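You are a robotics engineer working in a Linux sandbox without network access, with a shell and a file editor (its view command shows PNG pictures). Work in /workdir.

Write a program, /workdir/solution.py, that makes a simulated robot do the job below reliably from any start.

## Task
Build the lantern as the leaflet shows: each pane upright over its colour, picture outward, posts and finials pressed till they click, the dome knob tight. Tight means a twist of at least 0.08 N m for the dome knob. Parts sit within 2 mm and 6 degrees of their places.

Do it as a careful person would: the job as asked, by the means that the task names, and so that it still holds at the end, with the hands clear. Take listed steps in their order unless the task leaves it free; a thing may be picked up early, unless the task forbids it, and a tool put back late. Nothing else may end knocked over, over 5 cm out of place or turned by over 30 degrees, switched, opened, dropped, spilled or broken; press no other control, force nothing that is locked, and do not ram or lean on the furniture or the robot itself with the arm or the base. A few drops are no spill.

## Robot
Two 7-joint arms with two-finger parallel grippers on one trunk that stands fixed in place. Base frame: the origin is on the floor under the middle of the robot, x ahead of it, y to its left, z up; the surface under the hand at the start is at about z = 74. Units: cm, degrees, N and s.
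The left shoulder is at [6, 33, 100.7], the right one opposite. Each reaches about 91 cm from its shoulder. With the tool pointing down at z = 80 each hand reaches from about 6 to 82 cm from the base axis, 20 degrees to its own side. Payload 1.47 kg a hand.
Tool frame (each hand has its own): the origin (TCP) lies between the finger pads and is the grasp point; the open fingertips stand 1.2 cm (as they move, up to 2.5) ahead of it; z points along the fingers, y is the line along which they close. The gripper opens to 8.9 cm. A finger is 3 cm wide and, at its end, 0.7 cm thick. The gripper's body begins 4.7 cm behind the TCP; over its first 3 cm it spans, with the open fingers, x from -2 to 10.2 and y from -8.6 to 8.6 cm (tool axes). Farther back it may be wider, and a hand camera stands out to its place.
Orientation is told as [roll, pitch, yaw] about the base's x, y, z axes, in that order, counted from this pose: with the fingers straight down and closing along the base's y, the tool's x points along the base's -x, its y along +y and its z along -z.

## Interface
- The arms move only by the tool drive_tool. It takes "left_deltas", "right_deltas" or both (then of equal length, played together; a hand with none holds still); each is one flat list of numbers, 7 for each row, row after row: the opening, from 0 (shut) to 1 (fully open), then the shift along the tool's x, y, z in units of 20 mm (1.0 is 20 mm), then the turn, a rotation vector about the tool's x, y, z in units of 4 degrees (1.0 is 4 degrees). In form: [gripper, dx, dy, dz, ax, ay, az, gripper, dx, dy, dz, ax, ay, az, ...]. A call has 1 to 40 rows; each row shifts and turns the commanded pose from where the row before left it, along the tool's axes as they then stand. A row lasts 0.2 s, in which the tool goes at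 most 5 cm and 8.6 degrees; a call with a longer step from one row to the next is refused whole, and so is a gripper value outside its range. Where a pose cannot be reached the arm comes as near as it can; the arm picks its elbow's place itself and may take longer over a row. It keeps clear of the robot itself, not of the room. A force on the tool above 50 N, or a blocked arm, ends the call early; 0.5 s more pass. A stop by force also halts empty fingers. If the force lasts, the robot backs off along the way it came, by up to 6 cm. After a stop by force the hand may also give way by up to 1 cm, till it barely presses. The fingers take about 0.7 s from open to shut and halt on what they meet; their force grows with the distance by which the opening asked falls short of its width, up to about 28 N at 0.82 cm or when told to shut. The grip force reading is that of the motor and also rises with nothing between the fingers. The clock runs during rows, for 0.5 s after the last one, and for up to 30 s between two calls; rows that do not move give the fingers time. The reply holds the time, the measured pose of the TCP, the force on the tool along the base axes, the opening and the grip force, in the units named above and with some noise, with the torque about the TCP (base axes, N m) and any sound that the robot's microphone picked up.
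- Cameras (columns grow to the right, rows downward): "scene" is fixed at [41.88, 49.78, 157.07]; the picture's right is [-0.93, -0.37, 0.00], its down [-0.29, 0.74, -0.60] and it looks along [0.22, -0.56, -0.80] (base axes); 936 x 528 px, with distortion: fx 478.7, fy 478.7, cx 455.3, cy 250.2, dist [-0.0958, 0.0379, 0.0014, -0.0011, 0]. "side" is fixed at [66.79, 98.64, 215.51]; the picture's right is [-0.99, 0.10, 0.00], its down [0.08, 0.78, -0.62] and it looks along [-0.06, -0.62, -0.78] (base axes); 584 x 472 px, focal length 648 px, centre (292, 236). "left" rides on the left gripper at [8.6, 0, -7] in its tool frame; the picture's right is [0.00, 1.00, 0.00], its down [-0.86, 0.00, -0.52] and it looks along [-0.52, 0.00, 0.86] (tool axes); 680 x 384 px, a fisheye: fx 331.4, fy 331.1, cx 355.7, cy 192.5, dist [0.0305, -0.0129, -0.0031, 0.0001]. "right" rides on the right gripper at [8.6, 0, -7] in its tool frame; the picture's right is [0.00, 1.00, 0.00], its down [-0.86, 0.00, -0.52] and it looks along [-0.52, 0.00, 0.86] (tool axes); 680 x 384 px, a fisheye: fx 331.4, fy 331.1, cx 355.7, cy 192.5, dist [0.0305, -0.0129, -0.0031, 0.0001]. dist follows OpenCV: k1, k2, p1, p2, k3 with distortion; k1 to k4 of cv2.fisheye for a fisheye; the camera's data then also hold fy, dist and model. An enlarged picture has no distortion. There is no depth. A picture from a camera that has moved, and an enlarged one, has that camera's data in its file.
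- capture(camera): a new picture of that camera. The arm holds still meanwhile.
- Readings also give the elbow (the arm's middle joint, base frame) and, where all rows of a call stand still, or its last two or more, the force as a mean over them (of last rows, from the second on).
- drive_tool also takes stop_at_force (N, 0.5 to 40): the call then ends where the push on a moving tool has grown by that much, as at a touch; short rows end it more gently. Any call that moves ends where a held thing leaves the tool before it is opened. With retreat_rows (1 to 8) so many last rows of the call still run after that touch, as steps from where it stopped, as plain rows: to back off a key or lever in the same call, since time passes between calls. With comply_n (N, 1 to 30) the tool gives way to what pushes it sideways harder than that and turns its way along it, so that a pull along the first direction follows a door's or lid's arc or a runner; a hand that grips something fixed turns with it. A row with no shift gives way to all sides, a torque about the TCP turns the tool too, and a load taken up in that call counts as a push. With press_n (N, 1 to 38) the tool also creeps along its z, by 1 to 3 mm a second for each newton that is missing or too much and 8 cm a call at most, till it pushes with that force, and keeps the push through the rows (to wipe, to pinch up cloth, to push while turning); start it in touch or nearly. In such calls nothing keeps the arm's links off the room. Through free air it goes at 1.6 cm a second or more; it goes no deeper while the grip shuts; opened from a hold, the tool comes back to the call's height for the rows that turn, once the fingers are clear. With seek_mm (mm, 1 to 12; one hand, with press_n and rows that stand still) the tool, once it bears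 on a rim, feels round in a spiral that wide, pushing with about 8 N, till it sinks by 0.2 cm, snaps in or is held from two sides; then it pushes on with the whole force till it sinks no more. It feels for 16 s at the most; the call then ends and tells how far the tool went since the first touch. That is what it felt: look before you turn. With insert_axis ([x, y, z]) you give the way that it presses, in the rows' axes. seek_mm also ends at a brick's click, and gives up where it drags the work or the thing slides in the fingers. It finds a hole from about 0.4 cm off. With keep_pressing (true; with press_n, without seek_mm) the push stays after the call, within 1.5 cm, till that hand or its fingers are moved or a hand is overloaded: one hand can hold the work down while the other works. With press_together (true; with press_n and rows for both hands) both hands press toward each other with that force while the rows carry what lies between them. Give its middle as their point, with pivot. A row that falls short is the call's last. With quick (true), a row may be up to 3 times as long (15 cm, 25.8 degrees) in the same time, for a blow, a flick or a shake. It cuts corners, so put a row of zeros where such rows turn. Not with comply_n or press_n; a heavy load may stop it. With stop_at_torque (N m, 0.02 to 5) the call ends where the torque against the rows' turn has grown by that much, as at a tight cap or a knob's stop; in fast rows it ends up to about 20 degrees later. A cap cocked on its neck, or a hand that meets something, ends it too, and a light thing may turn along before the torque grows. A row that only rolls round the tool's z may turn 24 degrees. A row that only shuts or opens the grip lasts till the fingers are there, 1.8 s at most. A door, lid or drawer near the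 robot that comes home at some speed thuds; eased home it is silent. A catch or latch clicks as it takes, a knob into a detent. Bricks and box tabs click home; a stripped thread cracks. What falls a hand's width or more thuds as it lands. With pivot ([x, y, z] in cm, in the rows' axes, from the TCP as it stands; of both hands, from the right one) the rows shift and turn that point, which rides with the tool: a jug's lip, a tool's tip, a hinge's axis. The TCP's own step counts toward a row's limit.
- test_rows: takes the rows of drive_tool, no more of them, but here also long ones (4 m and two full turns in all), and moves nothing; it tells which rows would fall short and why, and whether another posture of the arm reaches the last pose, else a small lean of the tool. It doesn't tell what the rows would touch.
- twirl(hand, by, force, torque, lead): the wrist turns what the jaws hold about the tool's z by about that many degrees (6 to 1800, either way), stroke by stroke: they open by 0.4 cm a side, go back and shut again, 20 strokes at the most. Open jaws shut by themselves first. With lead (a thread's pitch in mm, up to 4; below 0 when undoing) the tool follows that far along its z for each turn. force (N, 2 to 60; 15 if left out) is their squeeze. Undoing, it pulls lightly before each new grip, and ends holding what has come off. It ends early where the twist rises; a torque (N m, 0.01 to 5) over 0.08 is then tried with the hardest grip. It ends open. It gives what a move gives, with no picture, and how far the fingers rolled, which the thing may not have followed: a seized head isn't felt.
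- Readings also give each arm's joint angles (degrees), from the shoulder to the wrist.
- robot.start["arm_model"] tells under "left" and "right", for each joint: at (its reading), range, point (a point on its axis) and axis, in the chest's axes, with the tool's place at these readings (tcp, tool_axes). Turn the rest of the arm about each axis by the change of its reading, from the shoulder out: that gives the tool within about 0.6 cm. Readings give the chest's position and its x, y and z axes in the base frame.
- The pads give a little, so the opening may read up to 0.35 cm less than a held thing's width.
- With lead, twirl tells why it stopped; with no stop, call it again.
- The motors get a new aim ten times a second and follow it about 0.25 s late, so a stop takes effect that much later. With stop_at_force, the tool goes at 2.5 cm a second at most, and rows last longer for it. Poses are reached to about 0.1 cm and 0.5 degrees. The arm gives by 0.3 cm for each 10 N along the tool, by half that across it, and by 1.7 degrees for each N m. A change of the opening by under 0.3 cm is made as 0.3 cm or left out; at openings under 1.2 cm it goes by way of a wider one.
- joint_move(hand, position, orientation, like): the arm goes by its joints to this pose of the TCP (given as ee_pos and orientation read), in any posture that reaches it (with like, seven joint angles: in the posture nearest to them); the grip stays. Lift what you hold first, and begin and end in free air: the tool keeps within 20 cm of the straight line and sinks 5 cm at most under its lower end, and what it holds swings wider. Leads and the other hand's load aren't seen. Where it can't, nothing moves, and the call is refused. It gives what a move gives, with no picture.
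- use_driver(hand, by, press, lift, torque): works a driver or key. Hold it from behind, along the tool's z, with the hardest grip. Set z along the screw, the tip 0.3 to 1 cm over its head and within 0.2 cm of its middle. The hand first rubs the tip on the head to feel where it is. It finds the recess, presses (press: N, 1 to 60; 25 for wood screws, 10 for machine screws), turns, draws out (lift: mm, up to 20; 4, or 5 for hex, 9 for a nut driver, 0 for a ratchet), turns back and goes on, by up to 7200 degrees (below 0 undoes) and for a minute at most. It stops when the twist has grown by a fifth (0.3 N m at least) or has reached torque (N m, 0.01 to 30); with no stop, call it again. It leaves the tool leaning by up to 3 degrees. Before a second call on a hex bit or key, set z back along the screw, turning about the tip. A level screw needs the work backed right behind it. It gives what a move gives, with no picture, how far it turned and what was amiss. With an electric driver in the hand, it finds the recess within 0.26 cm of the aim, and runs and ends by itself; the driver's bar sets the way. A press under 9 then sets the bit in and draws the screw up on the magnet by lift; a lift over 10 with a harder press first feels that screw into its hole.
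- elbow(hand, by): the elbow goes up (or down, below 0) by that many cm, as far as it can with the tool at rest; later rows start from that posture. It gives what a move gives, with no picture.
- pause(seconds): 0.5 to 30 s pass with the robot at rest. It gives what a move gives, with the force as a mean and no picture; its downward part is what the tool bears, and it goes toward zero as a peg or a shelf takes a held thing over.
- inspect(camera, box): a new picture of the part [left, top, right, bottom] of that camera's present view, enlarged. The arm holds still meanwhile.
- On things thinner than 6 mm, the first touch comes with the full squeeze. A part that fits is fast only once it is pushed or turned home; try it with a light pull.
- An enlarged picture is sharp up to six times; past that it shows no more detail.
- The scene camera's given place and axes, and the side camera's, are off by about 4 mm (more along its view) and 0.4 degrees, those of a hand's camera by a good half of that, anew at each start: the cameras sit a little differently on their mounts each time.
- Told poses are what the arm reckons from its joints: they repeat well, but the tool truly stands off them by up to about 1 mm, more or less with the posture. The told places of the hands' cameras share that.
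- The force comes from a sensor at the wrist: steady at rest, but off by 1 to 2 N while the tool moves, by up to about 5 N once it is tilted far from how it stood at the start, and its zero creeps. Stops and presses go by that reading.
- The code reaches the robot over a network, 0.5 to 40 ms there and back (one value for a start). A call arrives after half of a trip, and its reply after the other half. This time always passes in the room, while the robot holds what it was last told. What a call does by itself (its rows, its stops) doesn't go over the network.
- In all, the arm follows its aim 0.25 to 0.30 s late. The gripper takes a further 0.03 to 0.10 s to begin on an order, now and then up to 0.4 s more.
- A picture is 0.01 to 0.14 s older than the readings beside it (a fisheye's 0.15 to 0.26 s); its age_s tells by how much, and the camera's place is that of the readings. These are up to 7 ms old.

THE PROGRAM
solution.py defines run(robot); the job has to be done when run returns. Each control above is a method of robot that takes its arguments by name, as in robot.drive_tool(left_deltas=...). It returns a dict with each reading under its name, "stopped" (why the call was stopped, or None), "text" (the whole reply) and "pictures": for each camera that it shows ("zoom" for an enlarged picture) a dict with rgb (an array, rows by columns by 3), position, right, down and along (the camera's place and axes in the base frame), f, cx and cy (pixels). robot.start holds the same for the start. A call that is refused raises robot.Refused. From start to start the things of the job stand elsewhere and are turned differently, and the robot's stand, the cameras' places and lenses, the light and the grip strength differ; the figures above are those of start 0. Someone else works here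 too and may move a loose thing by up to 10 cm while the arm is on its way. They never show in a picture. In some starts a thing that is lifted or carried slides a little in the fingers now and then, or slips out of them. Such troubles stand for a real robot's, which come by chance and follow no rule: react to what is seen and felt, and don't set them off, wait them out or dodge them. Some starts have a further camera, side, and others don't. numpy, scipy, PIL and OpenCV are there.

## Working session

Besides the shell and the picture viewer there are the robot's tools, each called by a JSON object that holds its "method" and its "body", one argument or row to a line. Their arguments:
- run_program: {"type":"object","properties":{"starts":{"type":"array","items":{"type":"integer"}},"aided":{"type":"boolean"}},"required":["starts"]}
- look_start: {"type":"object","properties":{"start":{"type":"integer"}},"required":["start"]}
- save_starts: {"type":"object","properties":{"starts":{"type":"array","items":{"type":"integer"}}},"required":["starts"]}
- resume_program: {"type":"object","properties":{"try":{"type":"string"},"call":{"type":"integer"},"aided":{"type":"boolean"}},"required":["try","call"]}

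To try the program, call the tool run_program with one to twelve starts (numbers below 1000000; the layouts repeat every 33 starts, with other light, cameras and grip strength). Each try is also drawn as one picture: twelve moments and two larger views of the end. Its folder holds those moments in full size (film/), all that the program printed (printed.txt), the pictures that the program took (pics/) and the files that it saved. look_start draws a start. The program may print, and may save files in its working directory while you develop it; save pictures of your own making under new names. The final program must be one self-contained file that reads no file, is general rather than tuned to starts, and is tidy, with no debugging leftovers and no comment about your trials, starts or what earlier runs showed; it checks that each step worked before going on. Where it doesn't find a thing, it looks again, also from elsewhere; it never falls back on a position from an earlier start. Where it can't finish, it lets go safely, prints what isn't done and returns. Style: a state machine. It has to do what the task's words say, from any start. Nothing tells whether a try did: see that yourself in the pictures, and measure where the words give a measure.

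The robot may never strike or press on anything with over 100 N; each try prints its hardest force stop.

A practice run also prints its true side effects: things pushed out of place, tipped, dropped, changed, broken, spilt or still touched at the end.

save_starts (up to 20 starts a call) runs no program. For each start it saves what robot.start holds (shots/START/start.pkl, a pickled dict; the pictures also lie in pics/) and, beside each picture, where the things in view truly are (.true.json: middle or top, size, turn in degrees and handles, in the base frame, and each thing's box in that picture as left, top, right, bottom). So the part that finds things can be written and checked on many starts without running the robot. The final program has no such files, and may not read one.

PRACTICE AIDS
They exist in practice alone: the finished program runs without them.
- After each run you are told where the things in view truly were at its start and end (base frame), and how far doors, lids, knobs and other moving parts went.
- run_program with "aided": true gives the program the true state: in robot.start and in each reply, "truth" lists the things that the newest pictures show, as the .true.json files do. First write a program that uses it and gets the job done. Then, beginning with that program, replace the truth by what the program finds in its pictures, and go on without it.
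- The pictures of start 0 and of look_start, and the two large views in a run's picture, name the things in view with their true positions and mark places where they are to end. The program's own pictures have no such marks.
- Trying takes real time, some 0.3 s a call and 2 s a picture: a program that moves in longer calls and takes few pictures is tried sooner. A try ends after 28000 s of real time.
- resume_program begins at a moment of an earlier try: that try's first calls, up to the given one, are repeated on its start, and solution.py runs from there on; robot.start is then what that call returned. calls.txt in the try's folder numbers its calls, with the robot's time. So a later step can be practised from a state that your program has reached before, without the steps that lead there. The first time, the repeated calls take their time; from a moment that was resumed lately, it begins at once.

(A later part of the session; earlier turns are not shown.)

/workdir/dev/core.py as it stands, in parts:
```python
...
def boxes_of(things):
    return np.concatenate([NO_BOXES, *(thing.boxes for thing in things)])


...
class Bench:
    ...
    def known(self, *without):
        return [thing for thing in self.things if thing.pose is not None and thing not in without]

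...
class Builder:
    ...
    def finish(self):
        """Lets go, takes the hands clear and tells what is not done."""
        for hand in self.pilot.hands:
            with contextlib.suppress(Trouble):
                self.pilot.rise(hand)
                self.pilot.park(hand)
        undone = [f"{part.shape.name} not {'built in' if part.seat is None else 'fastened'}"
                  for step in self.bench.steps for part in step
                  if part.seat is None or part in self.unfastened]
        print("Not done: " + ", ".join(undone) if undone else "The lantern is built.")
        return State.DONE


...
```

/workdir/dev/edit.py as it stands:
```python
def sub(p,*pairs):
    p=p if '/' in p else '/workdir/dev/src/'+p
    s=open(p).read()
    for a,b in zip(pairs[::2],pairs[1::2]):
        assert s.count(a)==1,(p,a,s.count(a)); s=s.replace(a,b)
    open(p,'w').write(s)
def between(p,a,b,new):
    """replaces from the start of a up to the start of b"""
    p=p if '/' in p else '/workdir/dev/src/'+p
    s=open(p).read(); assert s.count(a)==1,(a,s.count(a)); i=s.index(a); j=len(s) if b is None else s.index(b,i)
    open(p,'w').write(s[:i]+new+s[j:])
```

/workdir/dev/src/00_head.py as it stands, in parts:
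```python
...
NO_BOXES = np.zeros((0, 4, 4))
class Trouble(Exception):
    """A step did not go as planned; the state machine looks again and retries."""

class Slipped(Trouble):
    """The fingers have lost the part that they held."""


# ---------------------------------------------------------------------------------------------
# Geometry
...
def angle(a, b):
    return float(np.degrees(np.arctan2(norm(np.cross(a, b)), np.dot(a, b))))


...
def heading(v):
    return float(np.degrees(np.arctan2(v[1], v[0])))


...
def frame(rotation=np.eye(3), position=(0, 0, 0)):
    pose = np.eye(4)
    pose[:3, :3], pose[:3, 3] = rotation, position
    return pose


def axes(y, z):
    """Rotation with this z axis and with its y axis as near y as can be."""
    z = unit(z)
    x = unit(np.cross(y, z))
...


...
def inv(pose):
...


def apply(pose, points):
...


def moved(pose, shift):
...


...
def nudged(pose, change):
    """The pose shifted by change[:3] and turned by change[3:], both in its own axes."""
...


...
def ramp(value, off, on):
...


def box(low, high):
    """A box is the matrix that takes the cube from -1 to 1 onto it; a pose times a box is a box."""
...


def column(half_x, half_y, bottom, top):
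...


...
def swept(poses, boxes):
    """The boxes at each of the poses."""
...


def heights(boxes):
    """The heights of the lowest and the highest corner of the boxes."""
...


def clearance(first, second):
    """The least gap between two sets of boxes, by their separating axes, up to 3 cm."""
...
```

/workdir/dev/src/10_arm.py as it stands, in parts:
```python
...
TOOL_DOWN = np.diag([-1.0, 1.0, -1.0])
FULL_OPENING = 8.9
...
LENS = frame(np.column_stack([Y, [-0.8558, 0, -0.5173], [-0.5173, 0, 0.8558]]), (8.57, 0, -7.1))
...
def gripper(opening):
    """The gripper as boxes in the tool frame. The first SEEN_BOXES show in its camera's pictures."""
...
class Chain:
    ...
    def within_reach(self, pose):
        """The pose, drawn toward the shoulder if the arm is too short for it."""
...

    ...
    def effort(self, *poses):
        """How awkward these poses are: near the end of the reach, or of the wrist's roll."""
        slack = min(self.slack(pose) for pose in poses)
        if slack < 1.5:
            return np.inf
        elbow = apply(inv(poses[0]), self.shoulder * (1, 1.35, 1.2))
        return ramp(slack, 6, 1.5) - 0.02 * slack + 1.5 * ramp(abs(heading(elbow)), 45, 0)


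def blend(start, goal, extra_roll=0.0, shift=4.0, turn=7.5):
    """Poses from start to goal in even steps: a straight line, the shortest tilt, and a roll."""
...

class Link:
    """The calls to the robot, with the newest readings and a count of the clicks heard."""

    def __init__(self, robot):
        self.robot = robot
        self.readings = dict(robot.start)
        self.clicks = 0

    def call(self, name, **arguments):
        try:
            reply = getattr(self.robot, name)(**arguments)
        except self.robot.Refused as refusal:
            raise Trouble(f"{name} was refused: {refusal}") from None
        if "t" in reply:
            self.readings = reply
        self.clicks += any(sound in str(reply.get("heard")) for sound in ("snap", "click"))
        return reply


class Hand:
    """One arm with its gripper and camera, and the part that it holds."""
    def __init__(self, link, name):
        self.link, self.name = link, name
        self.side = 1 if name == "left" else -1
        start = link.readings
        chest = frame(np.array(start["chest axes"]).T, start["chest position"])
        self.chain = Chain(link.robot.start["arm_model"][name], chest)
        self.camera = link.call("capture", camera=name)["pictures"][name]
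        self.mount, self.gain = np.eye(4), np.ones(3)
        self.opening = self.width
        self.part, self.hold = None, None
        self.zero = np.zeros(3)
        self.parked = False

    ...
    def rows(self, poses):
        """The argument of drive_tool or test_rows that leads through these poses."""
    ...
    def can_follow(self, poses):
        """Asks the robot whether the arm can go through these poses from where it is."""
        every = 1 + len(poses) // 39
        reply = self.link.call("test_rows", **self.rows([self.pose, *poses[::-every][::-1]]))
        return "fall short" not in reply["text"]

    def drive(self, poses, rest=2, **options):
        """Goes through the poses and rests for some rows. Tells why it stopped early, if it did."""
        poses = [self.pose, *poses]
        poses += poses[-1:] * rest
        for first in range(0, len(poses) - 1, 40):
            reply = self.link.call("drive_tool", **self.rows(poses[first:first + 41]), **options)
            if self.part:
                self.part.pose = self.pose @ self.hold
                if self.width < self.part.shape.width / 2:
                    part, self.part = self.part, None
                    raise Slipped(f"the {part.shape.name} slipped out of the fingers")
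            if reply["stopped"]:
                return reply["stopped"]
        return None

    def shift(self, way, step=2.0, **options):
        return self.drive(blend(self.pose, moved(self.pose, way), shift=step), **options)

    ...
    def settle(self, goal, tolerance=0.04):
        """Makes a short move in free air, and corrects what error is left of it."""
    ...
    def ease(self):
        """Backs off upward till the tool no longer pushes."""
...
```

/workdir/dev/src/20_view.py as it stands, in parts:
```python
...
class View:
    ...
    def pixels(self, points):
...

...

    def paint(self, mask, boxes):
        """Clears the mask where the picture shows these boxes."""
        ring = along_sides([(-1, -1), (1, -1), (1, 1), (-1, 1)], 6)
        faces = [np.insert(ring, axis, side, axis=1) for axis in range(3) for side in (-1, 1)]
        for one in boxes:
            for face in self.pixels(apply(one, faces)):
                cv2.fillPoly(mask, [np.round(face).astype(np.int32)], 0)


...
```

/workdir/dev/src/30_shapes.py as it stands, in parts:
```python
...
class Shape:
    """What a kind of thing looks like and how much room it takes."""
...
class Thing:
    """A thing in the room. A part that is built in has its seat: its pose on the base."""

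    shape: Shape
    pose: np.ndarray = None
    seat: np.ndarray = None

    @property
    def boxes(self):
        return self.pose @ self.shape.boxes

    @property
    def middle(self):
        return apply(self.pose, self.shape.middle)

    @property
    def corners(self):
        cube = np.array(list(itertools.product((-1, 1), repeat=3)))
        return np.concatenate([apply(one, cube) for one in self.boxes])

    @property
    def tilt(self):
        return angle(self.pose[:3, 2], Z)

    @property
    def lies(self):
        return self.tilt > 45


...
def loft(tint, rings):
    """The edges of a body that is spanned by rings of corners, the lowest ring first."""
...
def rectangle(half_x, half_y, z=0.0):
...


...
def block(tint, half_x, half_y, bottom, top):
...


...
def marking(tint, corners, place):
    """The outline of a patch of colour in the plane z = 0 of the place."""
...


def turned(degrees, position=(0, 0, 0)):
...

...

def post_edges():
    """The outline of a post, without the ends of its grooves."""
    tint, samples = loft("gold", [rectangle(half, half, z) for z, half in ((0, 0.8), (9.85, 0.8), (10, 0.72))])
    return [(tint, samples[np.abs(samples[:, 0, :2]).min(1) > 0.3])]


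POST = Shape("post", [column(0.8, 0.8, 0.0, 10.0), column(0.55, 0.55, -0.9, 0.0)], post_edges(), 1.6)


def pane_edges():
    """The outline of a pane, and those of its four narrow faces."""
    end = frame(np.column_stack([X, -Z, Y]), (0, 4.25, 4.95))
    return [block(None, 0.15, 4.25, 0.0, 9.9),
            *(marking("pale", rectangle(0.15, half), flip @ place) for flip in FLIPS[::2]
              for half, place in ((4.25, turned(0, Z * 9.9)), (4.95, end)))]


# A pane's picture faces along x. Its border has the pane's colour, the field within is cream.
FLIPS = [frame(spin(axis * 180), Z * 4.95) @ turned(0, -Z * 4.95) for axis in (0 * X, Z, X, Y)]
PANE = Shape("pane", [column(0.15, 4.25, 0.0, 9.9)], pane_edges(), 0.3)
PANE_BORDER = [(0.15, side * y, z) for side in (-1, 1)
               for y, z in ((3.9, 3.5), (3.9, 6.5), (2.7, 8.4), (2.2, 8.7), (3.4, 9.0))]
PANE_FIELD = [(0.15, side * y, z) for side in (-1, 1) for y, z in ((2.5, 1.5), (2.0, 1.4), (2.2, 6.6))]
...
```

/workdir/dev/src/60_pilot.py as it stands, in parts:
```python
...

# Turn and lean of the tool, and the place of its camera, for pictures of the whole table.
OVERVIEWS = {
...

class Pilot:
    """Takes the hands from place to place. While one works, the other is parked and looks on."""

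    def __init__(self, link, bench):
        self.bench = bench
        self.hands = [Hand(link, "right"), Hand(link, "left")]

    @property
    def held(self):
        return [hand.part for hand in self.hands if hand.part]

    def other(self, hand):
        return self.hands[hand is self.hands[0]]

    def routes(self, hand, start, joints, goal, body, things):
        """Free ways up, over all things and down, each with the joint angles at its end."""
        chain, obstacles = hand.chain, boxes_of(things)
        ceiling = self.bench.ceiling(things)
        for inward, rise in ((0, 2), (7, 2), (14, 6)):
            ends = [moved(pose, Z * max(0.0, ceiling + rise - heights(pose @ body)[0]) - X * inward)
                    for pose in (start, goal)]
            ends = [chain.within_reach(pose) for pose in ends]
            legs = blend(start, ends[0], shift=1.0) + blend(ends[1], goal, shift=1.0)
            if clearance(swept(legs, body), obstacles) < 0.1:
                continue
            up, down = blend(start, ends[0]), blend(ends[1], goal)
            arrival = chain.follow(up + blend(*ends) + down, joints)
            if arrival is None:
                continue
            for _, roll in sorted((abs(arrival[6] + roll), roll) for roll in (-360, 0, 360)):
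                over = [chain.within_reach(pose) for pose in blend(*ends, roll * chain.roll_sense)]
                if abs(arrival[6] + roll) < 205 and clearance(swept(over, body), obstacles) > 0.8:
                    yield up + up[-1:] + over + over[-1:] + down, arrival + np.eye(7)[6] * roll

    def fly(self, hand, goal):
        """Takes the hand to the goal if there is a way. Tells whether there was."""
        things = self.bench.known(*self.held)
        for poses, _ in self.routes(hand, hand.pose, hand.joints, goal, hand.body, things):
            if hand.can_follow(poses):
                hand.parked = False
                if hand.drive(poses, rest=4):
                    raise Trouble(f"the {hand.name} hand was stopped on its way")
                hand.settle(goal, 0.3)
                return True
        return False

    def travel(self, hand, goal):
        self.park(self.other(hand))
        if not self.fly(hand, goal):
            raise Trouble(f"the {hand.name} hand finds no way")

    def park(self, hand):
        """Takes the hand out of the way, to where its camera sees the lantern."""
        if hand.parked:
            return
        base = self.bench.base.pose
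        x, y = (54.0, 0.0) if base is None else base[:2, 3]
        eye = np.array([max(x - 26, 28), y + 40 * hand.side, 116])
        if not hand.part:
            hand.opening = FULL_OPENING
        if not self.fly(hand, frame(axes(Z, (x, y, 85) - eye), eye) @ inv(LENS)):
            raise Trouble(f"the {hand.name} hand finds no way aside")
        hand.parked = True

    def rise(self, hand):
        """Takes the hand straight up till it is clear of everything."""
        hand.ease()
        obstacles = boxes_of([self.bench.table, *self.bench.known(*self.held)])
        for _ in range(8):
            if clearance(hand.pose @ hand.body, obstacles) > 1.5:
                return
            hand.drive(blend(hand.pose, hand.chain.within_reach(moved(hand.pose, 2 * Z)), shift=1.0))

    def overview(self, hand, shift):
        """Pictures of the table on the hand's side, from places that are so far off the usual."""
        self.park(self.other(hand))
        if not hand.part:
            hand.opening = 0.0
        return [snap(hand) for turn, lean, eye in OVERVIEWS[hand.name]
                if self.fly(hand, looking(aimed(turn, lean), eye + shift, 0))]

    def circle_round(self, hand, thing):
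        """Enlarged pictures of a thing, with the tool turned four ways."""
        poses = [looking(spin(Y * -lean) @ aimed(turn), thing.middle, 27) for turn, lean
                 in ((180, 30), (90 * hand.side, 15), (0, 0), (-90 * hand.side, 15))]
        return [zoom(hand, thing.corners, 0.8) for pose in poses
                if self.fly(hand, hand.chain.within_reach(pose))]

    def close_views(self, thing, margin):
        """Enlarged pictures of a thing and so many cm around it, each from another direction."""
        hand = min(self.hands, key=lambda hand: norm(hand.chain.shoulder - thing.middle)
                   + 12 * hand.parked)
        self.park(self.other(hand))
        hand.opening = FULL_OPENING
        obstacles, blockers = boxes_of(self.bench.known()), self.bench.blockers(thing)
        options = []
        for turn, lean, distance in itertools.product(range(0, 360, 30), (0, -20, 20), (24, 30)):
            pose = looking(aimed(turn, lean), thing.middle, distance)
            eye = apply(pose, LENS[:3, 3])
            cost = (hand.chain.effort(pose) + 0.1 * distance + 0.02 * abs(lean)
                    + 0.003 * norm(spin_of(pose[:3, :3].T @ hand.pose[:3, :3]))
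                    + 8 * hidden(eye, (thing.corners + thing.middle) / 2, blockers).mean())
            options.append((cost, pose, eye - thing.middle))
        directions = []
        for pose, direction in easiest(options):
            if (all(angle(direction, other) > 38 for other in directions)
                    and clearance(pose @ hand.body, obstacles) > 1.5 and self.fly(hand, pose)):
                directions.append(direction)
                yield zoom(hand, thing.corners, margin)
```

View /workdir/view/a.png

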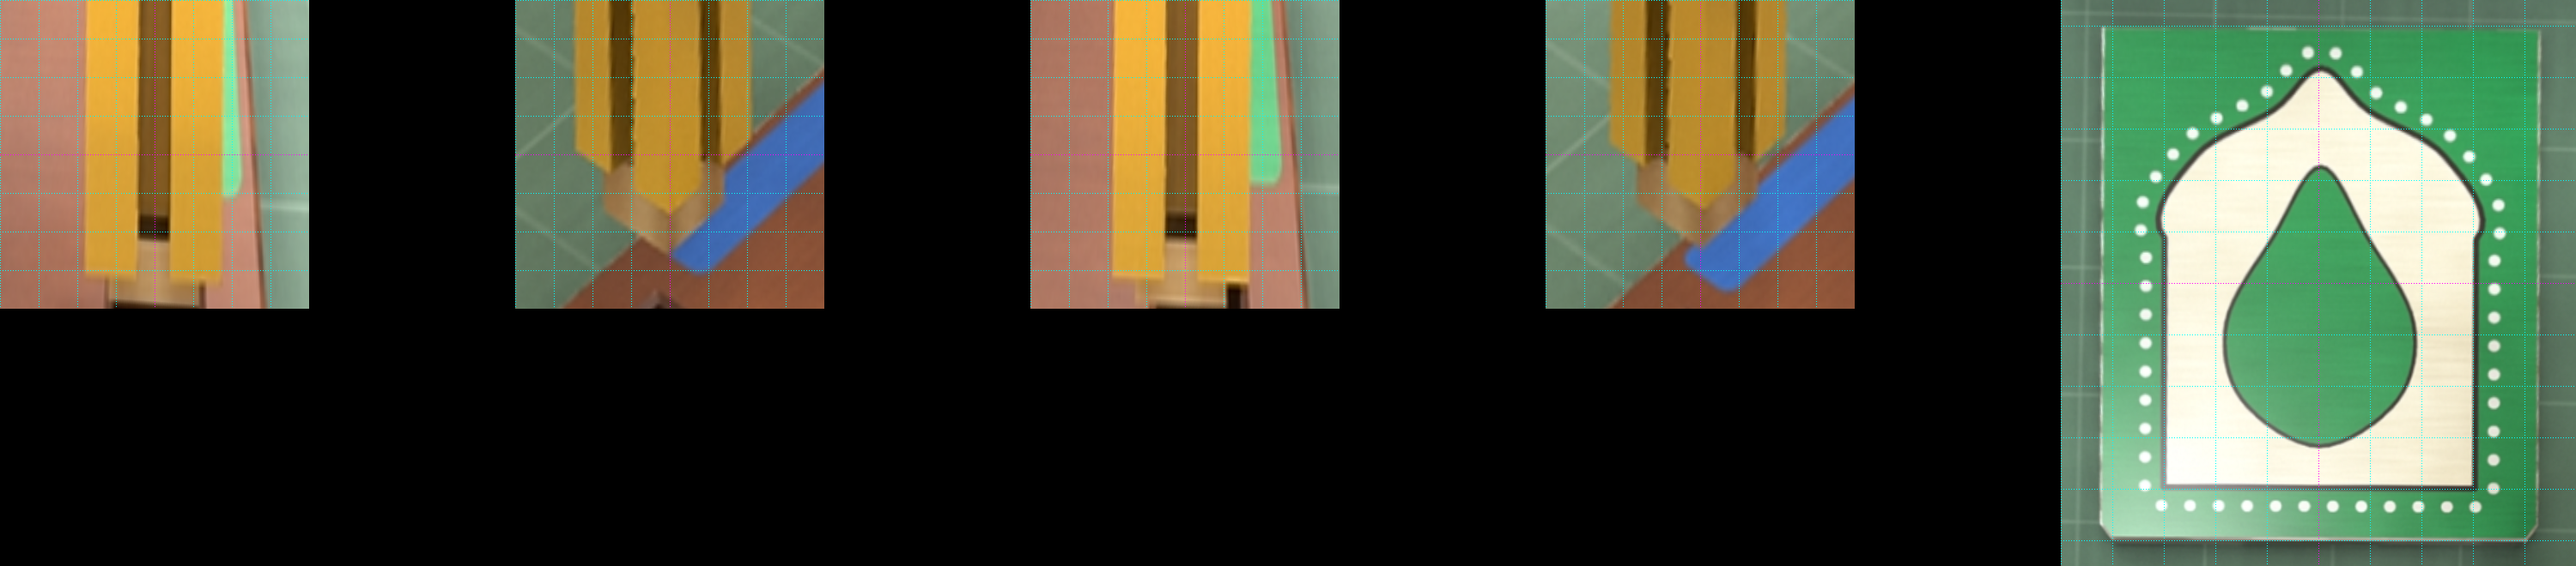

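```bash
cd /workdir; cp -r dev/src dev/src_024; cat > /tmp/ed1.py <<'E'
import sys; sys.path.insert(0,'/workdir/dev')
from edit import *
sub('10_arm.py',
'''        """How awkward these poses are: near the end of the reach, or of the wrist's roll."""
        slack = min(self.slack(pose) for pose in poses)
        if slack < 1.5:
            return np.inf
        elbow = apply(inv(poses[0]), self.shoulder * (1, 1.35, 1.2))
        return ramp(slack, 6, 1.5) - 0.02 * slack + 1.5 * ramp(abs(heading(elbow)), 45, 0)
''','''        """How awkward these poses are: with the arm stretched or folded, or the wrist near the
        end of its roll or bent back."""
        slack = min(self.slack(pose) for pose in poses)
        if slack < 1.5:
            return np.inf
        elbow = apply(inv(poses[0]), self.shoulder * (1, 1.35, 1.2)) + Z * self.wrist_back
        return (ramp(slack, 6, 1.5) - 0.02 * slack + 4 * ramp(slack, 30, 44)
                + 1.5 * ramp(abs(heading(elbow)), 45, 0) + 8 * ramp(angle(elbow, -Z), 95, 160))
''',
'''    @property
    def body(self):
        """The boxes of the gripper and its load, in the tool frame."""
        load = self.hold @ self.part.shape.boxes if self.part else gripper(self.opening)
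        return np.concatenate([gripper(self.width), load])
''','''    @property
    def body(self):
        """The boxes of the gripper, as wide as it is told to be, in the tool frame."""
        return gripper(self.width if self.part else self.opening)

    @property
    def load(self):
        """The boxes of the part that it holds, in the tool frame."""
        return self.hold @ self.part.shape.boxes if self.part else NO_BOXES
''',
'''        every = 1 + len(poses) // 39
        reply = self.link.call("test_rows", **self.rows([self.pose, *poses[::-every][::-1]]))
        return "fall short" not in reply["text"]
''','''        with contextlib.suppress(Trouble):
            reply = self.link.call("test_rows", **self.rows([self.pose, *poses]))
            return "fall short" not in reply["text"]
        return False
''',
'''                if self.width < self.part.shape.width / 2:
                    part, self.part = self.part, None
                    raise Slipped(f"the {part.shape.name} slipped out of the fingers")
''','''                if self.width < self.held_width / 2:
                    part, self.part = self.part, None
                    raise Trouble(f"the {part.shape.name} slipped out of the fingers")
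''',
'''        self.part, self.hold = None, None
''','''        self.part, self.hold, self.held_width = None, None, 0.0
''',
'''    def shift(self, way, step=2.0, **options):
''','''    def swing(self, goal, joints):
        """Goes to the goal by the joints, in the posture nearest to the given one."""
        turn = Rotation.from_matrix(goal[:3, :3] @ TOOL_DOWN).as_euler("xyz", degrees=True)
        self.link.call("joint_move", hand=self.name, position=goal[:3, 3].tolist(),
                       orientation=turn.tolist(), like=joints)

    def shift(self, way, step=2.0, **options):
''',
'''class Link:
''','''def thinned(poses, count):
    """At most so many of the poses, evenly spread and with the last."""
    return poses[::-1 - len(poses) // count][::-1]


def leeway(pose):
    """The pose, after a roll to each side that an arm at the end of its range cannot make."""
    return [nudged(pose, (0, 0, 0, 0, 0, roll)) for roll in (-6, 6, 0)]


class Link:
''')
sub('00_head.py','''class Slipped(Trouble):
    """The fingers have lost the part that they held."""


''','')
sub('20_view.py',
'''    def paint(self, mask, boxes):
        """Clears the mask where the picture shows these boxes."""
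''','''    def paint(self, image, boxes):
        """Raises the image to the height of each box's top where the picture shows that box."""
''',
'''            for face in self.pixels(apply(one, faces)):
                cv2.fillPoly(mask, [np.round(face).astype(np.int32)], 0)
''','''            patch = np.zeros_like(image)
            for face in self.pixels(apply(one, faces)):
                cv2.fillPoly(patch, [np.round(face).astype(np.int32)], heights(one[None])[1])
            np.maximum(image, patch, out=image)
''')
sub('30_shapes.py',
'''    seat: np.ndarray = None

''','''    seat: np.ndarray = None
    fast: bool = True

''',
'''    """A thing in the room. A part that is built in has its seat: its pose on the base."""
''','''    """A thing in the room. A part that is built in has its seat, which is its pose on the base,
    and is fast unless it has yet to be pressed or screwed home."""
''')
between('30_shapes.py','def post_edges','# A pane\'s picture faces','''def post_edges():
    """The outline of a post, without the ends of its grooves, and that of its tenon."""
    _, body = loft("gold", [rectangle(half, half, z) for z, half in ((0, 0.8), (9.85, 0.8), (10, 0.72))])
    _, tenon = block("wood", 0.55, 0.55, -0.9, 0.0)
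    return [("gold", body[np.abs(body[:, 0, :2]).min(1) > 0.3]), ("wood", tenon[tenon[:, 0, 2] < -0.1])]


POST = Shape("post", [column(0.8, 0.8, 0.0, 10.0), column(0.55, 0.55, -0.9, 0.0)], post_edges(), 1.6)


def pane_edges():
    """The outline of a pane, those of its four narrow faces, and that of its picture's field."""
    end = frame(np.column_stack([X, -Z, Y]), (0, 4.25, 4.95))
    field = np.array([(2.97, 1.05, 0), (2.97, 6.4, 0), (2.3, 7.45, 0), (0.85, 8.3, 0), (0, 9.1, 0)])
    return [block(None, 0.15, 4.25, 0.0, 9.9),
            marking("pale", np.concatenate([field, field[-2::-1] * (-1, 1, 1)]),
                    frame(np.column_stack([Y, Z, X]), X * 0.15)),
            *(marking("pale", rectangle(0.15, half), flip @ place) for flip in FLIPS[::2]
              for half, place in ((4.25, turned(0, Z * 9.9)), (4.95, end)))]


''')
between('60_pilot.py','class Pilot:','    def overview','''class Pilot:
    """Takes the hands from place to place. While one works, the other is parked and looks on."""

    def __init__(self, link, bench):
        self.bench = bench
        self.hands = [Hand(link, "right"), Hand(link, "left")]

    @property
    def holder(self):
        """The hand that holds a part, if one does."""
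        return next((hand for hand in self.hands if hand.part), None)

    def other(self, hand):
        return self.hands[hand is self.hands[0]]

    def in_the_way(self, hand):
        """The boxes of the other hand, unless it is or can be parked."""
        other = self.other(hand)
        return other.pose @ other.body if other.part else NO_BOXES

    def arcs(self, start, goal, body, load, things):
        """Ways across, each as its two ends and how far it bends aside. An empty hand goes over
        everything. A load is kept low and taken round things, so that it cannot fall far."""
        bench, body = self.bench, np.concatenate([body, load])
        ceiling = bench.ceiling(things) + SAG * bool(len(load))
        low = [(bench.mat_top + SAG + rise, 0, bend) for rise in (1.2, 4, 8) if len(load)
               for bend in (0, 0.2, -0.2, 0.45, -0.45)]
        for height, inward, bend in (*low, (ceiling + 1, 0, 0), (ceiling + 1, 7, 0), (ceiling + 5, 14, 0)):
            yield [moved(pose, Z * max(0.0, height - heights(pose @ body)[0]) - X * inward)
                   for pose in (start, goal)], bend

    def routes(self, hand, start, joints, goal, body, load, things, boxes=NO_BOXES):
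        """Ways up, across and down that are free of the things and the boxes, each with the
        joint angles at its end."""
        chain, obstacles = hand.chain, np.concatenate([boxes_of(things), boxes])
        for ends, bend in self.arcs(start, goal, body, load, things):
            ends = [chain.within_reach(pose) for pose in ends]
            legs = blend(start, ends[0], shift=1.0) + blend(ends[1], goal, shift=1.0)
            if clearance(swept(legs, np.concatenate([body, load])), obstacles) < 0.1:
                continue
            up, down = blend(start, ends[0]), blend(ends[1], goal)
            arrival = chain.follow(up + blend(*ends) + down, joints)
            if arrival is None:
                continue
            for _, roll in sorted((abs(arrival[6] + roll), roll) for roll in (-360, 0, 360)):
                if abs(arrival[6] + roll) > 205:
                    break
                over = blend(*ends, roll * chain.roll_sense, shift=2.5 if len(load) else 4.0)
                aside = bend * np.cross(Z, ends[1][:3, 3] - ends[0][:3, 3])
                over = [chain.within_reach(moved(pose, aside * np.sin(np.pi * (k + 1) / len(over))))
                        for k, pose in enumerate(over)]
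                sagged = swept([moved(pose, -Z * SAG) for pose in over], load)
                if clearance(np.concatenate([swept(over, body), sagged]), obstacles) > 0.8:
                    yield up + up[-1:] + over + over[-1:] + down, arrival + np.eye(7)[6] * roll

    def follow(self, hand, way):
        hand.parked = False
        if hand.drive(way, rest=4):
            raise Trouble(f"the {hand.name} hand was stopped on its way")
        hand.settle(way[-1], 0.3)

    def fly(self, hand, goal, then=()):
        """Takes the hand to the goal, by a way from which it can go on through further poses.
        Tells whether there was such a way."""
        for way, _ in self.routes(hand, hand.pose, hand.joints, goal, hand.body, hand.load,
                                  self.bench.known(hand.part), self.in_the_way(hand)):
            if hand.can_follow([*thinned(way, 36), *then]):
                self.follow(hand, way)
                return True
        return False

    def travel(self, hand, goal, then):
        self.park(self.other(hand))
        if not self.fly(hand, goal, then):
            raise Trouble(f"the {hand.name} hand finds no way")

    def park(self, hand, afresh=False):
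        """Takes an empty hand out of the way, to where its camera sees the lantern. If afresh, or
        if there is no other way, the arm also swings back to its first posture."""
        if hand.part or hand.parked and not afresh:
            return
        base = self.bench.base.pose
        x, y = (54.0, 0.0) if base is None else base[:2, 3]
        eye = np.array([max(x - 26, 28), y + 40 * hand.side, 116])
        goal = frame(axes(Z, (x, y, 85) - eye), eye) @ inv(LENS)
        hand.opening = FULL_OPENING
        if not (hand.parked or self.fly(hand, goal)):
            height = self.bench.ceiling(self.bench.known()) + 7
            rise = max(0.0, height - heights(hand.pose @ hand.body)[0])
            hand.drive(blend(hand.pose, hand.chain.within_reach(moved(hand.pose, Z * rise))))
            if heights(hand.pose @ hand.body)[0] < height - 1:
                raise Trouble(f"the {hand.name} hand finds no way aside")
            afresh = True
        if afresh:
            hand.swing(goal, PARKED_JOINTS)
        hand.parked = True

    def rise(self, hand):
        """Takes the hand straight up till it is clear of everything."""
        hand.ease()
        holder = self.holder
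        obstacles = boxes_of([self.bench.table, *self.bench.known(holder and holder.part)])
        for _ in range(8):
            if clearance(hand.pose @ np.concatenate([hand.body, hand.load]), obstacles) > 1.5:
                return
            hand.drive(blend(hand.pose, hand.chain.within_reach(moved(hand.pose, 2 * Z)), shift=1.0))

''')
sub('60_pilot.py','''        if not hand.part:
            hand.opening = 0.0
''','''        hand.opening = 0.0
''','''# Turn and lean of the tool, and''','''SAG = 2.4  # how far a part may slide down in the fingers on its way
PARKED_JOINTS = [-15, -48, 0, 133, 24, 87, 107]

# Turn and lean of the tool, and''')
E
python3 /tmp/ed1.py
```

```text
(no output)
```

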